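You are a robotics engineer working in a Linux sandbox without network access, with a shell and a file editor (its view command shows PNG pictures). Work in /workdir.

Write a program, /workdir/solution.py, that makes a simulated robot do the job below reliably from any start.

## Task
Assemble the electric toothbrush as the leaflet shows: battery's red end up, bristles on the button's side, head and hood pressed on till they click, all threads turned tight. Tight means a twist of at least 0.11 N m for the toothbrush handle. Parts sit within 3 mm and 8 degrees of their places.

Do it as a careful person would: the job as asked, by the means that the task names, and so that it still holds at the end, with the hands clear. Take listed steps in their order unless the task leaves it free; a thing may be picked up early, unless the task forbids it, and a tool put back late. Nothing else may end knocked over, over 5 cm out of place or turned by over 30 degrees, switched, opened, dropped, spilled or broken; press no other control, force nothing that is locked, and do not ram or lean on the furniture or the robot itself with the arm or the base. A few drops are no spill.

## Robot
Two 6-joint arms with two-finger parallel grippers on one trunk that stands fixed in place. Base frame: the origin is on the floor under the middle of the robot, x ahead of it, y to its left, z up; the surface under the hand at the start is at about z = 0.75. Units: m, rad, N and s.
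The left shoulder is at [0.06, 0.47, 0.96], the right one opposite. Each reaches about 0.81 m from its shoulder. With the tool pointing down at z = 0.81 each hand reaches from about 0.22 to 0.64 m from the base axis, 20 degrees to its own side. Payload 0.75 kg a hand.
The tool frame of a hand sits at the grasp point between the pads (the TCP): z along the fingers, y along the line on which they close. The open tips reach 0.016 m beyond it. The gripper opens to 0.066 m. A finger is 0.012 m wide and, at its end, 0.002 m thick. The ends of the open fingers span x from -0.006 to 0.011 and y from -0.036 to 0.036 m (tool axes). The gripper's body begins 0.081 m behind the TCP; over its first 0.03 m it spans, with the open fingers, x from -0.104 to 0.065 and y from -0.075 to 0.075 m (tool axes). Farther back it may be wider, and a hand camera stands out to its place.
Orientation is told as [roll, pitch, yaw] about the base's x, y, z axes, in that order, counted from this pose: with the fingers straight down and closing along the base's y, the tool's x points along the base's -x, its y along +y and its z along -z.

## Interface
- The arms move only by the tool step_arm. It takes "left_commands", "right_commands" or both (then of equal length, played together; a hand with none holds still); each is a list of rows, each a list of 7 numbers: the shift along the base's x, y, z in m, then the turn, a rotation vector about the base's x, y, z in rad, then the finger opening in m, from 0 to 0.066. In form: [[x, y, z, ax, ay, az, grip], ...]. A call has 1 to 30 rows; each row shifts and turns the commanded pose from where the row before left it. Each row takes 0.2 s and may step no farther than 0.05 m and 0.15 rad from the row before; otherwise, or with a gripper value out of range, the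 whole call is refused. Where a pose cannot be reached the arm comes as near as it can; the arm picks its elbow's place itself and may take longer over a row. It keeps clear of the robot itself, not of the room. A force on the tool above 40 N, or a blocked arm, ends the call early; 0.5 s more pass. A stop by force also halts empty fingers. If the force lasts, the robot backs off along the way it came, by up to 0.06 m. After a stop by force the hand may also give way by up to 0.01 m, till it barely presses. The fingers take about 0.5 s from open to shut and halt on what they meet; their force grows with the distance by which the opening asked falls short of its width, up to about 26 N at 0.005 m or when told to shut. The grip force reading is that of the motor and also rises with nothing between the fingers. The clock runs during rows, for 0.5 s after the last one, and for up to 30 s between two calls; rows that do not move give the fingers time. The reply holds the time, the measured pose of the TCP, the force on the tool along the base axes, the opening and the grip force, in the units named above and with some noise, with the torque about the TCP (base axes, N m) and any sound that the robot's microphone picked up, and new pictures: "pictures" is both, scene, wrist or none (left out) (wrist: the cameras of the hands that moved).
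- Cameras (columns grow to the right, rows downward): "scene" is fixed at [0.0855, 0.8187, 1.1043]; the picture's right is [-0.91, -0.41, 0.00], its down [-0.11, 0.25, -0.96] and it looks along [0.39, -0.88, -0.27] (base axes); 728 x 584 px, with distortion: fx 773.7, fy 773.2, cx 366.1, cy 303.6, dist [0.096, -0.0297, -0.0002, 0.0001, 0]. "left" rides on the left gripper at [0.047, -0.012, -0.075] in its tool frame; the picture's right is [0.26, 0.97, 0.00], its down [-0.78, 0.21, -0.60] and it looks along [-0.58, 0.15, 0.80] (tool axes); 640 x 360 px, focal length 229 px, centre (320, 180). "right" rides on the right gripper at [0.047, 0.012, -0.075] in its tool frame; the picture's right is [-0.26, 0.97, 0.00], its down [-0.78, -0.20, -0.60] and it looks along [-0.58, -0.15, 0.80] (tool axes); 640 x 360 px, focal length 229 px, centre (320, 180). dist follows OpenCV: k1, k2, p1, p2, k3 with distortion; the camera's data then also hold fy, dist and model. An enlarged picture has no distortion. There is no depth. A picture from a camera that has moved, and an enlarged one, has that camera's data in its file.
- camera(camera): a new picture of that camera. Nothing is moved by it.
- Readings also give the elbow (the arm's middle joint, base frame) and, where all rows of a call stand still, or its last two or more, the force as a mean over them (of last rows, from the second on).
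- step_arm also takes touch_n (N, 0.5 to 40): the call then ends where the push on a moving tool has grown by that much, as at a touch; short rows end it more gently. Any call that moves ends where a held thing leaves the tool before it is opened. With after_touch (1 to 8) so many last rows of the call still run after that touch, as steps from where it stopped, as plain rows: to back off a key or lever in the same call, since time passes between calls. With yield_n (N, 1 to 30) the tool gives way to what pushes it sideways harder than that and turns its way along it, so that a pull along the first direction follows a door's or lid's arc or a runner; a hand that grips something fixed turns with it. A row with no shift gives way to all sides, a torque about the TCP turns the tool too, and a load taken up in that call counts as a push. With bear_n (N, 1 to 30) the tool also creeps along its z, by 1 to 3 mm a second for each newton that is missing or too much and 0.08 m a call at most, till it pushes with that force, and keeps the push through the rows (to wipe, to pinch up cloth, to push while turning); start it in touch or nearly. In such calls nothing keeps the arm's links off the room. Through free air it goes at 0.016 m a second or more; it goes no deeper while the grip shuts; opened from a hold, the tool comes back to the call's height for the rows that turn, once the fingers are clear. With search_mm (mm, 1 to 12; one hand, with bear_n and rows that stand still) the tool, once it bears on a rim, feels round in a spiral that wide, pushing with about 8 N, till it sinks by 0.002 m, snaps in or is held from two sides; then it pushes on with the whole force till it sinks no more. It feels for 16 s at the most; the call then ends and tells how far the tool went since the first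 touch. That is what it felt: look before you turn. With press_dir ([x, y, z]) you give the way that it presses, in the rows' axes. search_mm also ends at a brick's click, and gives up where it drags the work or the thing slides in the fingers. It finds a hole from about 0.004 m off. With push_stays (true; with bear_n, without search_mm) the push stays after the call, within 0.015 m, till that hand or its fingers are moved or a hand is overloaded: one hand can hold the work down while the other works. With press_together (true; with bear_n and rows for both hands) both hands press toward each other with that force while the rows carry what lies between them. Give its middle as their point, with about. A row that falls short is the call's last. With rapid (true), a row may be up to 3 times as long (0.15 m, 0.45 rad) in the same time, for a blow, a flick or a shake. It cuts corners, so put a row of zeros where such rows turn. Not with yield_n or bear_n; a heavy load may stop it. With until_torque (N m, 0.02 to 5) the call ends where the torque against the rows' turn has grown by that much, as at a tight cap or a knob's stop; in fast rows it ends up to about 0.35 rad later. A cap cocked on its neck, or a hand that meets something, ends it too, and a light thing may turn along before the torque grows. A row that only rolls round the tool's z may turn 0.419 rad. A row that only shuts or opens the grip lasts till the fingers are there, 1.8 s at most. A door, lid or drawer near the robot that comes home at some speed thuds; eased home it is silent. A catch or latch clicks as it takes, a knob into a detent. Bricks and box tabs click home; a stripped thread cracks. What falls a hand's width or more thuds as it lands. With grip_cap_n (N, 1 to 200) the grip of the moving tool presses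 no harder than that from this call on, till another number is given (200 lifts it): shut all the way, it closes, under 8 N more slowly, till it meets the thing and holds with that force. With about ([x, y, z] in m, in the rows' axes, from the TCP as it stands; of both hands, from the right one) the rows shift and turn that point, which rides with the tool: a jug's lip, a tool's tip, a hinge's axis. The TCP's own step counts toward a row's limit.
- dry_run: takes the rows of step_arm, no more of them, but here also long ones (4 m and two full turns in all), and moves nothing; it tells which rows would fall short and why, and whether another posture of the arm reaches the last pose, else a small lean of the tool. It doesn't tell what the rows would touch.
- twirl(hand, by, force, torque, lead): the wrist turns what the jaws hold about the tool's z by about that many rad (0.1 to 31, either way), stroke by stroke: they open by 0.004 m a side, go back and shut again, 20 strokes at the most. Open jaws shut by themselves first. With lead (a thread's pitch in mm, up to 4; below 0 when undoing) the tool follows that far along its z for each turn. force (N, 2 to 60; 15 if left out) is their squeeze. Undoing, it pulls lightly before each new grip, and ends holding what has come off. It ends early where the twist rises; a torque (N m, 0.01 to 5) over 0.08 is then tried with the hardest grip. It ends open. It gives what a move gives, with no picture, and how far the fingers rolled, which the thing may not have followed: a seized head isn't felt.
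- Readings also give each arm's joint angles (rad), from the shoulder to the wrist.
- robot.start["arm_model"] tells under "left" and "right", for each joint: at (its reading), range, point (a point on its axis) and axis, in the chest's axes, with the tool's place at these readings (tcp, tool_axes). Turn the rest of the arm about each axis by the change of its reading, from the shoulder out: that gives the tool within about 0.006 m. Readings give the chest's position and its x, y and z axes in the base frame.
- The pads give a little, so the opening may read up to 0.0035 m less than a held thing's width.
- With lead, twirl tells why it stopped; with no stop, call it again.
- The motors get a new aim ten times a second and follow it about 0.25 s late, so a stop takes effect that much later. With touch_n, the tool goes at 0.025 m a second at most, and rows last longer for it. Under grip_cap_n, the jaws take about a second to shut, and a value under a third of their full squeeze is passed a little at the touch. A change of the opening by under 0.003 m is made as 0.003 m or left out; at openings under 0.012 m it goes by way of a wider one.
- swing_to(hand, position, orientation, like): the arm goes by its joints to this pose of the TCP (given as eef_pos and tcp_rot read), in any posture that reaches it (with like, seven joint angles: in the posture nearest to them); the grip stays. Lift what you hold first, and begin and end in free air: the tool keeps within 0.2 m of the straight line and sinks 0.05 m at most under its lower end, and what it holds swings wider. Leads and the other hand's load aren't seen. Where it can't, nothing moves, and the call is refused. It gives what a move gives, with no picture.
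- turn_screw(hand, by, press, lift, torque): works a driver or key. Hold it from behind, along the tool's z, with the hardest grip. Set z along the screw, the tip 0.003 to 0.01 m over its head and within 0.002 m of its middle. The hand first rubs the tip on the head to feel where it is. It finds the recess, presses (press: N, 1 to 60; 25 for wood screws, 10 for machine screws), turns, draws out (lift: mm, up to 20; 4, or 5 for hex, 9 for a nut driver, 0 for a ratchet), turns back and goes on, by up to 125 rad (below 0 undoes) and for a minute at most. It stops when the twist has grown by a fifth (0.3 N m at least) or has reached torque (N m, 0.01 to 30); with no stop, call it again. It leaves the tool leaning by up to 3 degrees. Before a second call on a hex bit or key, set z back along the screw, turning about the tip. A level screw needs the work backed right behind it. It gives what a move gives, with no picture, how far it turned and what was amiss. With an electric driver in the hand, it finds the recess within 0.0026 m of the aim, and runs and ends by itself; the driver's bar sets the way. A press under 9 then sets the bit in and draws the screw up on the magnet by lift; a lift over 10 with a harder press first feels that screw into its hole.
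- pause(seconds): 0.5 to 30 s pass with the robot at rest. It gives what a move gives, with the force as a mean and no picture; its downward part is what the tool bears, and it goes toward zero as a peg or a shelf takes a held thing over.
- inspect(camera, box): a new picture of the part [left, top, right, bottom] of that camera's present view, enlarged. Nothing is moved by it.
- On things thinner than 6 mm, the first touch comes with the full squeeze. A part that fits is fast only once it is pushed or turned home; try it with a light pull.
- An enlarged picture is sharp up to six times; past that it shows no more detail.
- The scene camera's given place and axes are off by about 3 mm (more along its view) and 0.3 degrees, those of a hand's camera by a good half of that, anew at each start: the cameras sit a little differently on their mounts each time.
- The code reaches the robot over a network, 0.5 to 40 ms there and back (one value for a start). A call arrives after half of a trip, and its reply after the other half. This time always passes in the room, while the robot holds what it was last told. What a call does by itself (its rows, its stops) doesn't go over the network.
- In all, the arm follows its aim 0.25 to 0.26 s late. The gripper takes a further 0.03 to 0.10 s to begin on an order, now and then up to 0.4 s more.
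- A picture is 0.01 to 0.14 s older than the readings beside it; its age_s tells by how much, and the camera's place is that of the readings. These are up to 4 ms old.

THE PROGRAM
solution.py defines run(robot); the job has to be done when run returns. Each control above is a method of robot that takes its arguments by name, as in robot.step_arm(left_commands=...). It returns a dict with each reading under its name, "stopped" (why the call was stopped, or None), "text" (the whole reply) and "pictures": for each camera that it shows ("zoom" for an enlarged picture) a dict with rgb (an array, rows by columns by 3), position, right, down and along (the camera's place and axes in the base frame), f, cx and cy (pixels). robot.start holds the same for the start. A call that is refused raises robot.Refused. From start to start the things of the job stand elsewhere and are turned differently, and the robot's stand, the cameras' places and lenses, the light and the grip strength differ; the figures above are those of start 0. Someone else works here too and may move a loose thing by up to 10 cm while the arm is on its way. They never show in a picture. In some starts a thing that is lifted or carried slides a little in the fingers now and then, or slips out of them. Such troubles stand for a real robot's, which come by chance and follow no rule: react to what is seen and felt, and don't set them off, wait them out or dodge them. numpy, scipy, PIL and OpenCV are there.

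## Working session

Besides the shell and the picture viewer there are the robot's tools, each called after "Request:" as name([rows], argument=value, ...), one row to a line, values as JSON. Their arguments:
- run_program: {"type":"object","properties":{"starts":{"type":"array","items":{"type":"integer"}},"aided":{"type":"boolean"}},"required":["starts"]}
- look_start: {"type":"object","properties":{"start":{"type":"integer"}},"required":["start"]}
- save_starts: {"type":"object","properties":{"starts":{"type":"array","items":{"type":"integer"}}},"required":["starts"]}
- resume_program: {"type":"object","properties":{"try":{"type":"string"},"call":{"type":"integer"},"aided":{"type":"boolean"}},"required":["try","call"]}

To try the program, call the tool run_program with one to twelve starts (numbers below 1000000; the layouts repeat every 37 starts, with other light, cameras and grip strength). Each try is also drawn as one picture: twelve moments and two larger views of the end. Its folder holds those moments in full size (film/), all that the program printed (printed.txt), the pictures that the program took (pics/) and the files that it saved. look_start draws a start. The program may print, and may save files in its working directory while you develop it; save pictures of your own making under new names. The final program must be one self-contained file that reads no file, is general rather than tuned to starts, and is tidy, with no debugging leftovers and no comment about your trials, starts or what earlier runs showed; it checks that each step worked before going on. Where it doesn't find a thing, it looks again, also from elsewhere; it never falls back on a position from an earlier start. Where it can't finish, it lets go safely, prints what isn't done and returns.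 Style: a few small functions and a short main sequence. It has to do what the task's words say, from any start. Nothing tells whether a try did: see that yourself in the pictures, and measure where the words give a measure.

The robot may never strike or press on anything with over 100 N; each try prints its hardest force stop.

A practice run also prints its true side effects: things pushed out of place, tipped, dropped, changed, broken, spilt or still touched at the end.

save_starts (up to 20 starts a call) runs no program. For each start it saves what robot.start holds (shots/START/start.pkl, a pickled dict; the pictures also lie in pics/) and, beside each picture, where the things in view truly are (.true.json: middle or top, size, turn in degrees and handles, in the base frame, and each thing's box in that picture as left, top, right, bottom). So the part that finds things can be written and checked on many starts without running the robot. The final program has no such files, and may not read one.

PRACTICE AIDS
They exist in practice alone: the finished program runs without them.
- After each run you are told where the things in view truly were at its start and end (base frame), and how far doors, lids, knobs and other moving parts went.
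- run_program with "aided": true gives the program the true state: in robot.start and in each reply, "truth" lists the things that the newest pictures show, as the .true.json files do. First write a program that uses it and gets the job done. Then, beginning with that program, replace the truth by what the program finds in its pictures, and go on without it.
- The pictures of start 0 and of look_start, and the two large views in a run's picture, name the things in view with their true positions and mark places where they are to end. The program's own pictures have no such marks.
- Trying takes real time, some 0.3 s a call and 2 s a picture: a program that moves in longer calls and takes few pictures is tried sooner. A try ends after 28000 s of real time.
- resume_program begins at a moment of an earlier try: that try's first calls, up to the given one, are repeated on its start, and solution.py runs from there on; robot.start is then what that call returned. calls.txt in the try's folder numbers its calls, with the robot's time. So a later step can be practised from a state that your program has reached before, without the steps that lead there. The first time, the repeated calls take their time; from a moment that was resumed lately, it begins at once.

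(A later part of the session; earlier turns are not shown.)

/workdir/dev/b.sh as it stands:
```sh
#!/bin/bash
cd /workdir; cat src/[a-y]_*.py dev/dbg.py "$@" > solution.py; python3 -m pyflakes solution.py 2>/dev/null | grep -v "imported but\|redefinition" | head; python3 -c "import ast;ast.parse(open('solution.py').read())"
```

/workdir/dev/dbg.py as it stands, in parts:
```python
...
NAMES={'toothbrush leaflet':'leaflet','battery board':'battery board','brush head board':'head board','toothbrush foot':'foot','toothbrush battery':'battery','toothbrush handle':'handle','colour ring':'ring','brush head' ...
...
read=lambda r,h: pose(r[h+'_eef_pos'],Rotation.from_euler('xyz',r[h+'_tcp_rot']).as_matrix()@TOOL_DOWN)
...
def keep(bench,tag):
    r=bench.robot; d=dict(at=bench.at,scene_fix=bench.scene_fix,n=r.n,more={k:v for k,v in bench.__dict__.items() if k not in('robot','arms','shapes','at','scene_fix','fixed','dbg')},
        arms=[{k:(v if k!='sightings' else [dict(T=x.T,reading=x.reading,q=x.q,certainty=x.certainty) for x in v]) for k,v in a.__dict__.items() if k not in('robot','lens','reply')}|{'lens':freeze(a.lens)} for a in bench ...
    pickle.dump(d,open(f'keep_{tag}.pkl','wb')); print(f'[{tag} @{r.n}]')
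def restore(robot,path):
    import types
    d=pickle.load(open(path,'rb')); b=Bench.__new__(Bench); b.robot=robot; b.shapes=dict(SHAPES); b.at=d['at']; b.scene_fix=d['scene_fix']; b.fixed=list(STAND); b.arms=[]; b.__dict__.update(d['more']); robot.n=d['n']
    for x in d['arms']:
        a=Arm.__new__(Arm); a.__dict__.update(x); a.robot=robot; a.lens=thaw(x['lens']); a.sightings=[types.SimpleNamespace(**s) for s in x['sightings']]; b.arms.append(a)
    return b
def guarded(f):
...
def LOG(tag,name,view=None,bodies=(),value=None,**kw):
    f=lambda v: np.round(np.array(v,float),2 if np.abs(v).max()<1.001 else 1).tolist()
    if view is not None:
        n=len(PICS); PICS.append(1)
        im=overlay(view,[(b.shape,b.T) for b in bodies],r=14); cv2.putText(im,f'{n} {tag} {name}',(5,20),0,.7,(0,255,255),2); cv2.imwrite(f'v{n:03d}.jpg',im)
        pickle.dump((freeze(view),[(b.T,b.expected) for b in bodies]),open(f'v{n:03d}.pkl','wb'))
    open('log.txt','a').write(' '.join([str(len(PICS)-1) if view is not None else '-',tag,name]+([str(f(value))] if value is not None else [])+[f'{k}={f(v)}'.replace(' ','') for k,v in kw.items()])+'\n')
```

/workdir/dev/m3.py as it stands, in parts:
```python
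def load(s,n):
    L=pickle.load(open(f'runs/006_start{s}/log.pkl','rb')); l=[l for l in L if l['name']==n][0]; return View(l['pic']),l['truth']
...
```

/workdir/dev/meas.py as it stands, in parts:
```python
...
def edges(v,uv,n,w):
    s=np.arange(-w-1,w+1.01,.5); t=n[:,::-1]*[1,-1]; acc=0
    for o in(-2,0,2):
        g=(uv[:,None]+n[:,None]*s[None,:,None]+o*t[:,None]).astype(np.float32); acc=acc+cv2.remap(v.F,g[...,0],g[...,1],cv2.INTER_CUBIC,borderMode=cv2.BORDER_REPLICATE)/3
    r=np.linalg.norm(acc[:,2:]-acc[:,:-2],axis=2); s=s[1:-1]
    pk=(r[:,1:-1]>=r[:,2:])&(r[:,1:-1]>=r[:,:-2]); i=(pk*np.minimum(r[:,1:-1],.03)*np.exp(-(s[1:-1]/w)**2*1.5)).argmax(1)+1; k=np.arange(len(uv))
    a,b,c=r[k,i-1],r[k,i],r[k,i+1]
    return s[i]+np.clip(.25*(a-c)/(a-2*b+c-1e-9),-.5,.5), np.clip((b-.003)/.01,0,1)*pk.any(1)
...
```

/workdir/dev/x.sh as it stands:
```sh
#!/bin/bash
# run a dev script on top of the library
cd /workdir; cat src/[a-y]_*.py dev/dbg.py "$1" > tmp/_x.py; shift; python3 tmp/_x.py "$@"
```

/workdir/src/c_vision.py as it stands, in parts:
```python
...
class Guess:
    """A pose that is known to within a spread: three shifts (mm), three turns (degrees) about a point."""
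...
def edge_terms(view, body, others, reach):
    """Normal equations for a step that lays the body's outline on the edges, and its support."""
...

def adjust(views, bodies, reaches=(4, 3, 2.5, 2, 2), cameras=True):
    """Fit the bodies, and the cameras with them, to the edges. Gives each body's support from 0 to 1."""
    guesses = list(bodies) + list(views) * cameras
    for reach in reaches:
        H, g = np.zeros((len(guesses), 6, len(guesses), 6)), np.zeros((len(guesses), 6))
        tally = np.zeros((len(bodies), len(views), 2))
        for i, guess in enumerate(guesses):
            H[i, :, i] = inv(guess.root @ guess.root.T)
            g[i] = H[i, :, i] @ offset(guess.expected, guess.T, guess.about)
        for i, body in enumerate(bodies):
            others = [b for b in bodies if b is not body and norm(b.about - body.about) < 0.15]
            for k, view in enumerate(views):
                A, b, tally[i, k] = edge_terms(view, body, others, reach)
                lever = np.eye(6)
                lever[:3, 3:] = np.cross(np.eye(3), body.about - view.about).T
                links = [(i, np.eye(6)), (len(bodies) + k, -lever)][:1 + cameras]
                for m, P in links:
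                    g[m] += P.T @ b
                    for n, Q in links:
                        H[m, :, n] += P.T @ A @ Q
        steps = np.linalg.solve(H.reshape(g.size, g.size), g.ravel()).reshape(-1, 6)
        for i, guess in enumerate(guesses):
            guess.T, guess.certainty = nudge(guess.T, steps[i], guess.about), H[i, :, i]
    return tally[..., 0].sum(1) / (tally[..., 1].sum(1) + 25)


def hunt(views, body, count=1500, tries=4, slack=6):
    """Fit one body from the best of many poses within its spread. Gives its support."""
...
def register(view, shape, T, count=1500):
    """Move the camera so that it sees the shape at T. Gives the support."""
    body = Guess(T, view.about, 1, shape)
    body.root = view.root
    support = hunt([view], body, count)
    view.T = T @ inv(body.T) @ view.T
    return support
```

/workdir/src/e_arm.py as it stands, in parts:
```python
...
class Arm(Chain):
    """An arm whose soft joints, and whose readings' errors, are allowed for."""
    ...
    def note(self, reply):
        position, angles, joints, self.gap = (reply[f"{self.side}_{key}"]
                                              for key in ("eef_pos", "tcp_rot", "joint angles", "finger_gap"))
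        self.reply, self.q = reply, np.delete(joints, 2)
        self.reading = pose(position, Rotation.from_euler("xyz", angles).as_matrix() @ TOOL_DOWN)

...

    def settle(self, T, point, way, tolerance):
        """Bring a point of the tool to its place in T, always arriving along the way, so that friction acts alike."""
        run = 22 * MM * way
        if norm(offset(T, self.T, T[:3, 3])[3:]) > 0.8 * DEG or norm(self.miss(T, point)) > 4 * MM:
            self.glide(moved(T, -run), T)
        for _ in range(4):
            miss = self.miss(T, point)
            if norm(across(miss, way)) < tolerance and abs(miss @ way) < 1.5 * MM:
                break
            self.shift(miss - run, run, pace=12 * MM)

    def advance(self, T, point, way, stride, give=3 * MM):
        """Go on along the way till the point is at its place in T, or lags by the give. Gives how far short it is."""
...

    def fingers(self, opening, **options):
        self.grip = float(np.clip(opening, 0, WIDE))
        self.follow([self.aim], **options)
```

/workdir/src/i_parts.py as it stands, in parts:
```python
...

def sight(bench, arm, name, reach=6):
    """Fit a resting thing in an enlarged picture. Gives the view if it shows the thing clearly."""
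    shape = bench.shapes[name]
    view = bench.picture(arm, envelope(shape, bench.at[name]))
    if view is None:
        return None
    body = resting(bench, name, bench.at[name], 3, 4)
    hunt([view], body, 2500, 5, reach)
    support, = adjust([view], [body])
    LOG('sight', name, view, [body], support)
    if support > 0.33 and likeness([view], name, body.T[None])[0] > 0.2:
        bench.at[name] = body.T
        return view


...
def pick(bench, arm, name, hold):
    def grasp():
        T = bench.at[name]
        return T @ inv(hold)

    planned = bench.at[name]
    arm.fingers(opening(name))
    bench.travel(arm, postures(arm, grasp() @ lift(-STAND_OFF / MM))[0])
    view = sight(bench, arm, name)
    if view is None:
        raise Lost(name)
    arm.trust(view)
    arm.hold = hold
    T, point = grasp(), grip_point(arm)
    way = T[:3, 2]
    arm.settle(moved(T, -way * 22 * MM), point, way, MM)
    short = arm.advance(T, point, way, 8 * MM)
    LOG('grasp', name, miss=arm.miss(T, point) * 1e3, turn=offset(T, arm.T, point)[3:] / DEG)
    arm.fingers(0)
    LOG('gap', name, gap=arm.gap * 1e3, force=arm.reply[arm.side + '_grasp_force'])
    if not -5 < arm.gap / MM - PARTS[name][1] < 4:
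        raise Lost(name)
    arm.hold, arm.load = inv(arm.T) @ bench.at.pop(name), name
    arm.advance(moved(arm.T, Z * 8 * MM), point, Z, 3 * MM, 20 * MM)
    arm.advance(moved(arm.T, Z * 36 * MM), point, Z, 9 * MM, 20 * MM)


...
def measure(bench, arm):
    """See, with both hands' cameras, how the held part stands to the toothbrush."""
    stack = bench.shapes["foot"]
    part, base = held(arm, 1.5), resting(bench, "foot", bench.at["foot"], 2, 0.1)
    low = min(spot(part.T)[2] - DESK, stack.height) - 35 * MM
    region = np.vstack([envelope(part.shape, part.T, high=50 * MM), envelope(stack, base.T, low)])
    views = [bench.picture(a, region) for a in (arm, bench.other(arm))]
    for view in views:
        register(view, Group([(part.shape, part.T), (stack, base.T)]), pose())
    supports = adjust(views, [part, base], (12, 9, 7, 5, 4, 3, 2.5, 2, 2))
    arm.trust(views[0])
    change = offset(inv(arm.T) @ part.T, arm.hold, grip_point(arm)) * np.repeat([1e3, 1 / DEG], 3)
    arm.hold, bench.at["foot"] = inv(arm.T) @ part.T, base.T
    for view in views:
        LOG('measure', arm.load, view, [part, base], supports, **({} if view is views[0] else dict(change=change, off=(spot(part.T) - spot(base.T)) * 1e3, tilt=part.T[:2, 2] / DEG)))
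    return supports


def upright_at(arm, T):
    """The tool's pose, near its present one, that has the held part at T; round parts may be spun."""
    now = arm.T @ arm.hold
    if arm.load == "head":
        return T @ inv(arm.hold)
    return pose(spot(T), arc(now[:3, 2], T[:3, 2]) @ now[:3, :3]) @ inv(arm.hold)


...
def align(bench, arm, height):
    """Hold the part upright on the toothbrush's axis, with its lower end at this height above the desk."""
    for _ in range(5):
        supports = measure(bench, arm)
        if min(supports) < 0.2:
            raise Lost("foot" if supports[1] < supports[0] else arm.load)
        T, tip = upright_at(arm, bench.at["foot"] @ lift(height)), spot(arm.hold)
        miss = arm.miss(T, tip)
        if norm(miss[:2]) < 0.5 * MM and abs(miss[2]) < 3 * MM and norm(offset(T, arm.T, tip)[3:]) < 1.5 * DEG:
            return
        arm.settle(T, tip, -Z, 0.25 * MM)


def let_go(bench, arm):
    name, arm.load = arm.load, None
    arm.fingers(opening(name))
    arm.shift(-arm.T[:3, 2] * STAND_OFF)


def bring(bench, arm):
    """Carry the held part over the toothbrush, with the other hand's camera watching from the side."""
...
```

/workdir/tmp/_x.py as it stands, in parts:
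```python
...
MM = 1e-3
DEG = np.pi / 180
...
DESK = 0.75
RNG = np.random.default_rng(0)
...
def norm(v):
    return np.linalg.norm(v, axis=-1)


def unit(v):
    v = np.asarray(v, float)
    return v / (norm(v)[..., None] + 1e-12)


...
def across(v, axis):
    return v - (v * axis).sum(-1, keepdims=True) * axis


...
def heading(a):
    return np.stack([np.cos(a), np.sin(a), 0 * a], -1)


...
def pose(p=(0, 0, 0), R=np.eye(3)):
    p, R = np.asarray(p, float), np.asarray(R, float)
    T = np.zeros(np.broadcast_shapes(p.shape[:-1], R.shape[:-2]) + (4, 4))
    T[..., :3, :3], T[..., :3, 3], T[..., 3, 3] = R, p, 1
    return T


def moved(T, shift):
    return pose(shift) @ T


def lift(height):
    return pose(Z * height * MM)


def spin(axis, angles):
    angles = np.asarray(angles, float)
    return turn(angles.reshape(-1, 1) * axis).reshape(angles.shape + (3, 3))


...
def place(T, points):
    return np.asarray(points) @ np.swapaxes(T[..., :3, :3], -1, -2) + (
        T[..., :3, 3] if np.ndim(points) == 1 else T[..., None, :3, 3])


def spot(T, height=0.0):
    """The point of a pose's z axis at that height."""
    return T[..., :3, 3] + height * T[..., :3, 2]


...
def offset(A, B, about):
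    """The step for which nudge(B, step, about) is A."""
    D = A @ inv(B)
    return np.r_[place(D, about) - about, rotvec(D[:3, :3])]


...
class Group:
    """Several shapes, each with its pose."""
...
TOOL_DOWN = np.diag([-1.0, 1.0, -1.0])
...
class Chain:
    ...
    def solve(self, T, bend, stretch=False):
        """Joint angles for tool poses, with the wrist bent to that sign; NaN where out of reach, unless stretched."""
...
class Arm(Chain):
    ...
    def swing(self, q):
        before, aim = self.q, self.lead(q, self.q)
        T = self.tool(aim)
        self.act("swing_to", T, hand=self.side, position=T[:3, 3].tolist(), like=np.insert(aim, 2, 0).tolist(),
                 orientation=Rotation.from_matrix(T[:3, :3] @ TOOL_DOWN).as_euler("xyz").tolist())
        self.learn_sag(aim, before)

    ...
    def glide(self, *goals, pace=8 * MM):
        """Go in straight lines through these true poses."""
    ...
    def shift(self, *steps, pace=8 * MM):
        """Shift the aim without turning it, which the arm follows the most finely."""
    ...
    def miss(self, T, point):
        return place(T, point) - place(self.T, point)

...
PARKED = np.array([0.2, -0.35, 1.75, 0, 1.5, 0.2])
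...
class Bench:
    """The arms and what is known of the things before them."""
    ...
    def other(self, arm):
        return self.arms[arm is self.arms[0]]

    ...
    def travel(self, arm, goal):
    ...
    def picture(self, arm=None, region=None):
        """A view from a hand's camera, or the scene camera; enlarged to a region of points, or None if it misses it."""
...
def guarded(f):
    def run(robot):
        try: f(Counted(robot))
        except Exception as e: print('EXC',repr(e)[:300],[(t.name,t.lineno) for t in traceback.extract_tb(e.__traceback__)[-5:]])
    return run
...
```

```bash
cd /workdir && cat > dev/e9.py <<'EOF'
def main(robot):
    bench=Bench(robot); D={}
    for a in bench.arms: bench.travel(a,PARKED)
    for a in bench.arms:
      for pi,(r,tilt,roll) in enumerate(((.64,40,-.3),(.52,50,.2))):
        R=spin(Z,a.mirror*(.9+roll))@spin(Y,-tilt*DEG)@TOOL_DOWN; T0=pose(a.shoulder*(1,1,0)+heading(np.array(a.mirror*1.2))*r+Z*.93,R)
        tip=R.T@(-Z*.04); a.swing(a.solve(moved(T0,Z*.03),1)); rad=heading(np.array(a.mirror*1.2)); side=np.cross(Z,rad)
        for mode in (1,2,3):
            T=moved(T0,RNG.normal(size=3)*[2,2,0]*MM); a.glide(moved(T,Z*.035),moved(T,Z*.015)); L=[]
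            M=lambda: (L.append(np.array([rad,side,Z])@a.miss(T,tip)),L[-1])[1]
            if mode==1:
                for k in range(10): m=M(); a.shift(side*m[1]-side*.006,side*.006,pace=3.1*MM)
            if mode==2:
                for k in range(10): m=M(); a.shift(side*m[1]*.6-side*.005,side*.005,pace=1.3*MM)
            if mode==3:
                for k in range(10): m=M(); a.shift(side*m[1]*.6+rad*m[0]*.6-side*.005,side*.005-Z*.001,pace=1.7*MM)
            for k in range(4): m=M(); a.shift(-Z*.003+rad*m[0]*.5,pace=(1.1 if mode>1 else 4)*MM)
            M(); D[a.side,pi,mode]=np.array(L)*1e3
      bench.travel(a,PARKED)
    pickle.dump(D,open('D.pkl','wb'))
run=guarded(main)
EOF
dev/b.sh dev/e9.py; cat > dev/t.py <<'EOF'
Ds=[pickle.load(open(f,'rb')) for f in sorted(glob.glob(f'runs/{sys.argv[1]}*/D.pkl'))]
for mode in sorted({k[2] for k in Ds[0]}):
    A=np.array([v for D in Ds for k,v in D.items() if k[2]==mode]); print(mode)
    for i,n in enumerate(('rad','side')): print(' ',n,np.sqrt((A[:,:,i]**2).mean(0)).round(1),np.abs(A[:,6:,i]).max().round(1))
    dz=np.diff(A[:,:,2],axis=1); print('  dz',dz.mean(0).round(1),dz.std(0).round(1)); print('  drift in descent',np.diff(A[:,10:,:2],axis=1).std((0,1)))
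EOF
```

```text
(no output)
```

Request:
run_program(starts=[49,48], aided=true)

```text
start 49: the program ran to its end; ended at 303 s after 188 calls; force stops 0; side effects: none; picture: runs/019_start49/film.png
truly, at the start (base frame, m): toothbrush foot middle [0.515, -0.012, 0.768], turned -79.0 degrees; toothbrush battery middle [0.429, 0.125, 0.783], turned -31.0 degrees; colour ring middle [0.474, -0.092, 0.77], turned -94.0 degrees; toothbrush handle middle [0.481, 0.13, 0.771], turned -130.0 degrees; brush head middle [0.469, -0.152, 0.79], turned -94.0 degrees; toothbrush hood middle [0.507, -0.153, 0.77], turned -111.0 degrees; battery board middle [0.461, 0.14, 0.767], turned -118.0 degrees; brush head board middle [0.47, -0.152, 0.762], turned -94.0 degrees; toothbrush leaflet middle [0.665, -0.01, 0.883], turned -90.0 degrees; right desk drawer middle [0.49, -0.003, 0.649], slid to 0.0 (shut 0.0, open 0.35)
truly, at the end (base frame, m): toothbrush foot middle [0.515, -0.012, 0.768], turned -79.0 degrees; toothbrush battery middle [0.429, 0.125, 0.783], turned -31.0 degrees; colour ring middle [0.474, -0.092, 0.77], turned -94.0 degrees; toothbrush handle middle [0.481, 0.13, 0.771], turned -130.0 degrees; brush head middle [0.469, -0.152, 0.79], turned -94.0 degrees; toothbrush hood middle [0.507, -0.153, 0.77], turned -111.0 degrees
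truly, parts that move: right desk drawer slides from 0 (shut) to 350 (open) mm: 0 at the start, 0 to 0 on the way, 0 at the end

start 48: the program ran to its end; ended at 303 s after 188 calls; force stops 0; side effects: none; picture: runs/019_start48/film.png
truly, at the start (base frame, m): toothbrush foot middle [0.549, 0.203, 0.768], turned -86.0 degrees; toothbrush battery middle [0.489, 0.377, 0.783], turned -85.0 degrees; colour ring middle [0.476, 0.092, 0.77], turned -75.0 degrees; toothbrush handle middle [0.517, 0.31, 0.771], turned -172.0 degrees; brush head middle [0.491, 0.034, 0.79], turned -75.0 degrees; toothbrush hood middle [0.494, -0.056, 0.77], turned 30.0 degrees; brush head board middle [0.491, 0.034, 0.762], turned -75.0 degrees; battery board middle [0.501, 0.347, 0.767], turned -98.0 degrees; toothbrush leaflet middle [0.695, 0.172, 0.883], turned -87.0 degrees; right desk drawer middle [0.54, 0.197, 0.649], slid to 0.0 (shut 0.0, open 0.35)
truly, at the end (base frame, m): toothbrush foot middle [0.549, 0.203, 0.768], turned -86.0 degrees; toothbrush battery middle [0.489, 0.377, 0.783], turned -85.0 degrees; colour ring middle [0.476, 0.092, 0.77], turned -75.0 degrees; toothbrush handle middle [0.517, 0.31, 0.771], turned -172.0 degrees; brush head middle [0.491, 0.034, 0.79], turned -75.0 degrees; toothbrush hood middle [0.494, -0.056, 0.77], turned 30.0 degrees; battery board middle [0.501, 0.347, 0.767], turned -98.0 degrees
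truly, parts that move: right desk drawer slides from 0 (shut) to 350 (open) mm: 0 at the start, 0 to 0 on the way, 0 at the end
```

```bash
cd /workdir && dev/x.sh dev/t.py 019
```

```text
1
  rad [0.6 1.  1.1 1.3 1.2 1.3 1.3 1.6 1.6 1.6 1.7 1.1 0.8 0.9 0.2] 3.5
  side [3.7 1.7 1.1 0.7 0.9 1.2 1.3 0.9 0.6 0.5 0.9 0.8 0.8 0.7 0.7] 3.0
  dz [ 2.4  0.8  0.4 -0.   0.2  0.3  0.4  0.   0.2  0.2  0.6  1.8  1.5  3.4] [1.7 0.7 0.3 0.3 0.3 0.5 0.5 0.4 0.3 0.4 0.9 1.3 0.9 0.6]
  drift in descent [0.661 0.306]
2
  rad [1.2 1.3 1.6 1.8 1.7 1.9 1.9 2.  2.2 2.2 2.3 1.3 1.4 0.9 0.9] 3.9
  side [3.9 2.8 1.4 0.6 0.6 0.7 0.6 0.7 0.9 0.8 0.8 0.6 0.7 0.7 0.7] 1.7
  dz [ 2.6  0.7  0.4  0.2  0.2  0.3  0.2  0.2  0.1 -0.   0.6  2.1  2.5  3.1] [1.1 0.4 0.4 0.3 0.3 0.3 0.3 0.1 0.2 0.6 0.5 1.4 1.  1.2]
  drift in descent [0.716 0.361]
3
  rad [1.6 1.5 1.3 0.7 0.4 0.5 0.8 1.  0.7 0.9 0.7 0.8 0.7 0.6 0.6] 2.2
  side [4.  2.8 0.8 0.6 0.7 0.9 0.6 0.7 0.4 0.7 1.  0.8 0.6 0.7 0.8] 1.8
  dz [3.  1.6 1.3 0.6 1.1 0.7 0.7 1.1 0.7 1.  1.1 2.9 2.6 2.6] [1.7 1.  1.2 0.7 0.8 0.6 0.6 1.  1.  0.6 0.6 1.2 1.2 0.4]
  drift in descent [0.729 0.47 ]
```

```bash
cd /workdir && python3 - <<'EOF'
s=open('src/e_arm.py').read()
a=s.index('    def settle('); b=s.index('    def fingers(')
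s=s[:a]+'''    def advance(self, T, point, way, stride, within=np.inf, give=7 * MM):
        """Go step by step along the way till a point of the tool is at its place in T, to within some distance
        sideways, or till it lags by the give. Gives how far short it is."""
        lag, miss = 0, self.miss(T, point)
        for _ in range(40):
            left, off = miss @ way, across(miss, way)
            if left < 0.5 * MM and norm(off) < within or lag > give:
                break
            step = np.clip(left, 0, stride)
            self.shift(way * step + 0.7 * off)
            miss = self.miss(T, point)
            lag = max(0.9 * lag + step - (left - miss @ way), 0)
        return miss @ way

    def settle(self, T, point, way, within):
        """Bring a point of the tool to its place in T, arriving along the way, so that friction acts alike."""
        miss = self.miss(T, point)
        if norm(offset(T, self.T, T[:3, 3])[3:]) > 1.2 * DEG or norm(across(miss, way)) > 4 * MM or miss @ way < -2.5 * MM:
            self.glide(moved(T, -way * 30 * MM), moved(T, -way * 12 * MM))
        self.advance(T, point, way, 3 * MM, within, 12 * MM)

'''+s[b:]
open('src/e_arm.py','w').write(s)

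s=open('src/c_vision.py').read()
s=s.replace('''def adjust(views, bodies, reaches=(4, 3, 2.5, 2, 2), cameras=True):
    """Fit the bodies, and the cameras with them, to the edges. Gives each body's support from 0 to 1."""''',
'''def adjust(views, bodies, reaches=(4, 3, 2.5, 2, 2), cameras=True, seen_at=None):
    """Fit the bodies, and the cameras with them, to the edges. Gives each body's support from 0 to 1.
    With seen_at, the first round takes the edges at which each view alone shows each body."""''')
s=s.replace('''                A, b, tally[i, k] = edge_terms(view, body, others, reach)
''','''                there = seen_at[i][k] if seen_at else body
                A, b, tally[i, k] = edge_terms(view, there, others, reach)
                b = b + A @ offset(there.T, body.T, body.about)
''')
s=s.replace('''guess.about), H[i, :, i]
''','''guess.about), H[i, :, i]
        seen_at = None
''')
s+='''

def match(views, bodies):
    """Hunt for each body in each view, then fit them all together. Gives the supports."""
    def seen(body, view):
        alone = Guess(body.T, body.about, 1, body.shape)
        carried = np.eye(6)
        carried[:3, 3:] = np.cross(np.eye(3), body.about - view.about).T
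        both = np.hstack([body.root, carried @ view.root])
        alone.root = np.linalg.cholesky(both @ both.T)
        hunt([view], alone, 2000, 4, 7)
        return alone

    return adjust(views, bodies, (2.5, 6, 4, 3, 2.5, 2, 2), seen_at=[[seen(b, view) for view in views] for b in bodies])
'''
open('src/c_vision.py','w').write(s)

s=open('src/i_parts.py').read()
s=s.replace('''    for view in views:
        register(view, Group([(part.shape, part.T), (stack, base.T)]), pose())
    supports = adjust(views, [part, base], (12, 9, 7, 5, 4, 3, 2.5, 2, 2))
''','''    supports = match(views, [part, base])
''')
s=s.replace('''def sight(bench, arm, name, reach=6):''','''def sight(bench, arm, name):''')
s=s.replace('''    hunt([view], body, 2500, 5, reach)
    support, = adjust([view], [body])
''','''    support, = match([view], [body])
''')
s=s.replace('''    arm.settle(moved(T, -way * 22 * MM), point, way, MM)
    short = arm.advance(T, point, way, 8 * MM)
''','''    arm.glide(moved(T, -way * 24 * MM))
    arm.advance(moved(T, -way * 8 * MM), point, way, 5 * MM, 1.5 * MM, 15 * MM)
    short = arm.advance(T, point, way, 3 * MM, 1.2 * MM)
''')
s=s.replace("3 * MM, 20 * MM)\n    arm.advance(moved(arm.T, Z * 36 * MM), point, Z, 9 * MM, 20 * MM)","4 * MM, give=25 * MM)\n    arm.advance(moved(arm.T, Z * 32 * MM), point, Z, 8 * MM, give=25 * MM)")
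s=s.replace('''        if norm(miss[:2]) < 0.5 * MM and abs(miss[2]) < 3 * MM and''','''        if norm(miss[:2]) < 0.6 * MM and abs(miss[2]) < 4 * MM and''').replace("arm.settle(T, tip, -Z, 0.25 * MM)","arm.settle(T, tip, -Z, 0.45 * MM)")
open('src/i_parts.py','w').write(s)
s=open('dev/dbg.py').read()
s=s.replace("b.arms.append(a)\n    return b","a.note(robot.start); b.arms.append(a)\n    return b")
s+='''
_adv=Arm.advance
def _advance(s,T,point,way,*a,**k):
    L=[]; f=s.shift
    def sh(*x,**y):
        f(*x,**y); m=s.miss(T,point)*1e3; L.append(f'{m@way:.1f}/{norm(across(m,way)):.1f}')
    s.shift=sh
    try: return _adv(s,T,point,way,*a,**k)
    finally: del s.shift; open('log.txt','a').write('   adv '+' '.join(L)+'\\n')
Arm.advance=_advance
_act=Arm.act
def _act2(s,control,aim,**k):
    try: return _act(s,control,aim,**k)
    finally:
        x={a:b for a,b in s.reply.items() if not a.startswith(('left','right','chest','time_s','text','pictures','truth')) and b}
        if x: open('log.txt','a').write(f'   !{s.robot.n} {control} {x}\\n')
Arm.act=_act2
def peek(bench,arm,tag,low=0,high=.2):
    st=bench.shapes['foot']; v=bench.picture(arm,place(bench.at['foot'],np.array([(x,y,z) for x in(-.02,.02) for y in(-.02,.02) for z in(low,high)])))
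    LOG(tag,'',v,[])
def true_now(bench,*names):
    r=bench.robot.camera(camera='scene'); open('log.txt','a').write('   truth '+str([(NAMES[t['name']],t['centre'],t['yaw'],t['tilt']) for t in r['truth'] if NAMES.get(t['name']) in names])+'\\n')
'''
open('dev/dbg.py','w').write(s)
EOF
cat > dev/e9.py <<'EOF'
def main(robot):
    bench=restore(robot,f'/workdir/runs/014_start49/keep_picked.pkl'); arm=bench.arms[1]; name='battery'
    bring(bench,arm); align(bench,arm,42)
    T=upright_at(arm,bench.at['foot']@lift(0)); short=arm.advance(T,spot(arm.hold),-Z,3*MM); LOG('short',name,short=short*1e3)
    measure(bench,arm)
    let_go(bench,arm); peek(bench,bench.other(arm),'after',0,.07); true_now(bench,'foot','battery'); keep(bench,'battery')
run=guarded(main)
EOF
dev/b.sh dev/e9.py
```

```text
(no output)
```

Request:
resume_program(try="014_start49", call=52, aided=true)

```text
start 49: the program ran to its end; ended at 155 s after 113 calls; force stops 0; side effects: none; picture: runs/020_start49/film.png
truly, at the start (base frame, m): toothbrush foot middle [0.515, -0.012, 0.768], turned -79.0 degrees; toothbrush battery middle [0.429, 0.125, 0.783], turned -31.0 degrees; colour ring middle [0.474, -0.092, 0.77], turned -94.0 degrees; toothbrush handle middle [0.481, 0.13, 0.771], turned -130.0 degrees; brush head middle [0.469, -0.152, 0.79], turned -94.0 degrees; toothbrush hood middle [0.507, -0.153, 0.77], turned -111.0 degrees; battery board middle [0.461, 0.14, 0.767], turned -118.0 degrees; brush head board middle [0.47, -0.152, 0.762], turned -94.0 degrees; toothbrush leaflet middle [0.665, -0.01, 0.883], turned -90.0 degrees; right desk drawer middle [0.49, -0.003, 0.649], slid to 0.0 (shut 0.0, open 0.35)
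truly, at the end (base frame, m): toothbrush foot middle [0.513, -0.013, 0.768], turned -79.0 degrees; toothbrush battery middle [0.513, -0.013, 0.781], turned -76.0 degrees; colour ring middle [0.474, -0.092, 0.77], turned -94.0 degrees; toothbrush handle middle [0.481, 0.13, 0.771], turned -130.0 degrees; brush head middle [0.469, -0.152, 0.79], turned -94.0 degrees; toothbrush hood middle [0.507, -0.153, 0.77], turned -111.0 degrees; battery board middle [0.461, 0.14, 0.767], turned -118.0 degrees; brush head board middle [0.47, -0.152, 0.762], turned -94.0 degrees; toothbrush leaflet middle [0.665, -0.01, 0.883], turned -90.0 degrees; right desk drawer middle [0.49, -0.003, 0.649], slid to 0.0 (shut 0.0, open 0.35); crumpled tissue middle [0.722, 0.319, 0.757], its own corners [[0.655, 0.332, 0.76], [0.708, 0.255, 0.758], [0.788, 0.299, 0.756], [0.753, 0.386, 0.755]], 74% lying open; USB plug middle [0.866, 0.246, 0.758], turned 82.0 degrees
truly, parts that move: right desk drawer slides from 0 (shut) to 350 (open) mm: 0 at the start, 0 to 0 on the way, 0 at the end
[battery @165]
```

```bash
cd /workdir && cat runs/020*/log.txt
```

```text
0 load battery 0.54 change=[-0.9,-1.4,-0.1,0.1,0.1,0.0]
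1 measure battery [0.47, 0.55]
2 measure battery [0.47, 0.55] change=[0.5,0.2,-1.4,0.3,-1.0,-0.1] off=[2.9,-3.1,61.0] tilt=[-0.75,-0.25]
   adv 12.3/2.4 11.6/1.1 8.3/0.7 4.5/0.8 2.3/0.7 -1.3/1.3 -4.2/2.0 -6.4/1.4 -6.9/1.0 -7.1/1.0 -7.1/1.0 -7.0/0.4
3 measure battery [0.58, 0.65]
4 measure battery [0.58, 0.65] change=[-0.35,0.85,-0.25,0.04,0.71,-0.09] off=[0.4,0.4,34.2] tilt=[0.5,1.0]
   adv 8.9/3.8 5.7/1.5 1.9/0.7 -0.0/0.3
5 measure battery [0.58, 0.64]
6 measure battery [0.58, 0.64] change=[0.3,0.2,-0.1,0.3,-1.1,-0.2] off=[0.9,-0.3,42.6] tilt=[-0.93,0.7]
   adv 13.9/0.4 10.2/0.3 7.5/1.1 4.7/0.3 2.9/0.4 -2.6/1.0 -2.8/1.0 -4.7/1.7 -7.2/1.6 -7.0/1.3 -6.8/0.8 -7.3/0.4
7 measure battery [0.58, 0.66]
8 measure battery [0.58, 0.66] change=[-0.1,-0.1,0.5,-0.1,1.0,0.0] off=[0.0,-0.2,33.9] tilt=[0.95,0.66]
   adv 11.3/1.3 8.1/1.5 4.7/1.9 -1.4/2.8 -0.7/1.2 -0.1/1.4 -0.1/1.4 -0.1/1.5 -0.3/1.7 -2.1/0.7 -3.3/0.9 -3.4/1.0 -3.5/1.0 -3.7/0.9 -3.4/0.6 -3.3/0.5 -3.2/0.4
9 measure battery [0.59, 0.65]
10 measure battery [0.59, 0.65] change=[-0.14,-0.09,-0.38,0.29,-0.82,-0.16] off=[1.0,1.7,39.6] tilt=[-0.73,0.84]
   adv 12.3/1.1 8.1/1.8 4.2/1.8 -2.3/2.8 -1.5/0.6 -0.6/1.0 -0.6/1.1 -0.7/1.1 -1.8/0.9 -2.0/0.8 -6.1/2.0 -6.3/2.1 -6.3/2.2 -1.1/1.3 -1.1/1.3 -1.1/0.9 -1.3/0.8 -1.4/0.8 -2.8/1.8 -4.0/1.9 -4.1/1.3 -4.0/0.7 -4.1/0.5 -4.1/0.8 -4.2/1.0 -3.9/1.1 -1.2/1.5 -1.5/1.5 -1.5/1.7 -2.2/1.3 -5.3/1.0 -5.8/1.3 -6.1/1.5 -5.7/1.3 -4.9/0.8 -2.9/0.7 -2.9/0.8 -2.9/0.9 -2.8/1.3 -2.9/1.3
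   adv 34.8/1.3 34.7/1.2 35.1/1.2 35.2/2.3
- short battery short=35.2
11 measure battery [0.55, 0.65]
12 measure battery [0.55, 0.65] change=[0.03,0.06,-0.01,0.18,0.41,-0.14] off=[0.6,0.7,35.1] tilt=[0.02,0.47]
13 after 
   truth [('foot', [0.513, -0.013, 0.768], -79.0, 0), ('battery', [0.513, -0.013, 0.781], -76.0, 0)]
```

```bash
cd /workdir && cat > dev/e9.py <<'EOF'
def main(robot):
    bench=restore(robot,f'/workdir/runs/014_start49/keep_picked.pkl'); arm=bench.arms[1]; name='battery'
    bring(bench,arm); measure(bench,arm); keep(bench,'brought')
    rad=unit(across(spot(bench.at['foot'])-arm.shoulder,Z)); side=np.cross(Z,rad); B=np.array([rad,side,Z])
    def tell(tag): print(tag,(B@(spot(arm.T@arm.hold)-spot(bench.at['foot']))*1e3).round(1),end=' ')
    for trial,(dr,ds) in enumerate([(0,0),(-1,0),(-1,0),(-2,0),(0,1),(-1,0),(0,0),(2,0),(0,2),(-2,-2)]):
        T=moved(upright_at(arm,bench.at['foot']@lift(41)),(rad*dr+side*ds)*MM); tip=spot(arm.hold)
        arm.glide(moved(arm.T,Z*.02),moved(T,Z*.035),moved(T,Z*.02)); arm.advance(T,tip,-Z,2.5*MM,give=15*MM)
        print('\n',(dr,ds),end=' '); tell('')
        if trial<7:
            for k in range(7):
                arm.shift(-Z*.003); tell('')
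                if spot(arm.T@arm.hold)[2]<DESK+.028: break
        else:
            arm.shift(-Z*.007); tell('')
            r=robot.step_arm(right_commands=[[0,0,0,0,0,0,0]]*3,bear_n=5,search_mm=4,press_dir=[0,0,-1]); arm.note(r); arm.aim=arm.reading; tell('S'); print(r['text'].split('chest axes')[1][60:400],r['stopped'])
        f=spot(bench.at['foot']); measure(bench,arm); tell('M'); print('foot',(B@(spot(bench.at['foot'])-f)*1e3).round(1)[:2],end='')
        arm.advance(moved(arm.T,Z*(DESK+.04-spot(arm.T@arm.hold)[2])),tip,Z,4*MM,give=30*MM); measure(bench,arm)
run=guarded(main)
EOF
dev/b.sh dev/e9.py
```

```text
(no output)
```

Request:
resume_program(try="014_start49", call=52, aided=true)

```text
start 49: the program ran to its end; ended at 341 s after 303 calls; force stops 0; side effects: tb cell is still touched; picture: runs/021_start49/film.png
truly, at the start (base frame, m): toothbrush foot middle [0.515, -0.012, 0.768], turned -79.0 degrees; toothbrush battery middle [0.429, 0.125, 0.783], turned -31.0 degrees; colour ring middle [0.474, -0.092, 0.77], turned -94.0 degrees; toothbrush handle middle [0.481, 0.13, 0.771], turned -130.0 degrees; brush head middle [0.469, -0.152, 0.79], turned -94.0 degrees; toothbrush hood middle [0.507, -0.153, 0.77], turned -111.0 degrees; battery board middle [0.461, 0.14, 0.767], turned -118.0 degrees; brush head board middle [0.47, -0.152, 0.762], turned -94.0 degrees; toothbrush leaflet middle [0.665, -0.01, 0.883], turned -90.0 degrees; right desk drawer middle [0.49, -0.003, 0.649], slid to 0.0 (shut 0.0, open 0.35)
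truly, at the end (base frame, m): toothbrush foot middle [0.505, -0.003, 0.768], turned -78.0 degrees; toothbrush battery middle [0.506, 0.0, 0.819], turned -78.0 degrees; colour ring middle [0.474, -0.092, 0.77], turned -94.0 degrees; toothbrush handle middle [0.481, 0.13, 0.771], turned -130.0 degrees; brush head middle [0.469, -0.152, 0.79], turned -94.0 degrees; toothbrush hood middle [0.507, -0.153, 0.77], turned -111.0 degrees; battery board middle [0.461, 0.14, 0.767], turned -118.0 degrees; toothbrush leaflet middle [0.665, -0.01, 0.883], turned -90.0 degrees; brush head board middle [0.47, -0.152, 0.762], turned -94.0 degrees; right desk drawer middle [0.49, -0.003, 0.649], slid to 0.0 (shut 0.0, open 0.35); crumpled tissue middle [0.722, 0.319, 0.757], its own corners [[0.655, 0.332, 0.76], [0.708, 0.255, 0.758], [0.788, 0.299, 0.756], [0.753, 0.386, 0.755]], 74% lying open; USB plug middle [0.866, 0.246, 0.758], turned 82.0 degrees; hair tie middle [0.785, 0.415, 0.752]
truly, parts that move: right desk drawer slides from 0 (shut) to 350 (open) mm: 0 at the start, 0 to 0 on the way, 0 at the end
[brought @57]

 (0, 0)  [-0.6 -0.5 40.8]  [ 0.1 -0.3 39.9]  [-0.5 -0.1 35.2]  [-0.2 -0.1 32.9]  [ 0.2 -0.2 31.1]  [ 0.4 -0.  27.7] M [ 0.4 -0.6 27.8] foot [-0.   0.5]
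 (-1, 0)  [-3.7 -0.9 37.6]  [-3.8 -1.2 36.3]  [-2.5 -1.2 36.3]  [-1.7 -1.3 36.2]  [ 0.  -1.2 36.2]  [ 1.1 -1.2 35.9]  [ 2.7 -1.5 35.8]  [ 4.1 -1.8 35.5] M [-3.2 -0.7 36. ] foot [3.8 0.2]
 (-1, 0)  [-0.1 -0.1 40.9]  [-1.  -0.2 37.8]  [-0.6 -0.1 34.2]  [-0.7  0.3 31.2]  [-1.  -0.2 28. ] M [ 0.2 -0.7 28.3] foot [-0.9  0.3]
 (-2, 0)  [-2.8 -0.1 39.6]  [-2.6 -0.3 37.4]  [-1.5 -0.4 36.4]  [-0.8 -0.3 36.2]  [ 0.1 -0.8 36.2]  [ 1.4 -1.5 35.8]  [ 2.9 -2.2 35.5]  [ 0.2 -2.5 22.8] M [ 2.7 -1.9 25.5] foot [-2.1 -0.6]
 (0, 1)  [-2.  -0.7 40.3]  [-2.3 -1.1 36.3]  [-1.5 -0.8 36.3]  [ 0.2 -0.5 36. ]  [ 0.7 -0.7 35.8]  [ 0.7  0.1 28.8]  [ 0.4  0.3 25.9] M [ 0.2 -0.5 26.6] foot [-0.5  0.9]
 (-1, 0)  [-0.8 -0.  41.1]  [-1.2 -0.2 37.3]  [-0.9 -0.4 35.7]  [-1.2 -0.3 32.1]  [-1.8 -0.3 30. ]  [-2.7 -0.2 24. ] M [-0.5 -0.2 24.7] foot [-2.4  0.2]
 (0, 0)  [-2.3 -0.6 39.5]  [-2.3 -0.5 36.3]  [-1.1 -0.5 36.6]  [-0.  -0.6 36.3]  [ 1.2 -1.1 36.1]  [ 2.6 -1.6 35.7]  [ 0.8 -1.4 25.9] M [ 0.3 -0.8 27.5] foot [-1.6  0.5]
 (2, 0)  [ 1.7 -0.3 40.7]  [ 1.6 -0.3 33.8] S [6.6 5.5 8.9]  None
M [ 5.7 -0.8 10.4] foot [3.4 5.1]
 (0, 2)  [-0.2  1.4 41.5]  [-0.8  1.3 35.2] S [0.8 5.8 8.4]  None
M [ 8.  -0.9  8. ] foot [-1.7  4.4]
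 (-2, -2)  [-0.5 -1.8 39.9]  [-0.7 -1.9 34.6] S [1.8 2.6 8. ]  None
M [ 7.3 -0.3  5.5] foot [-2.1  2.1]
```

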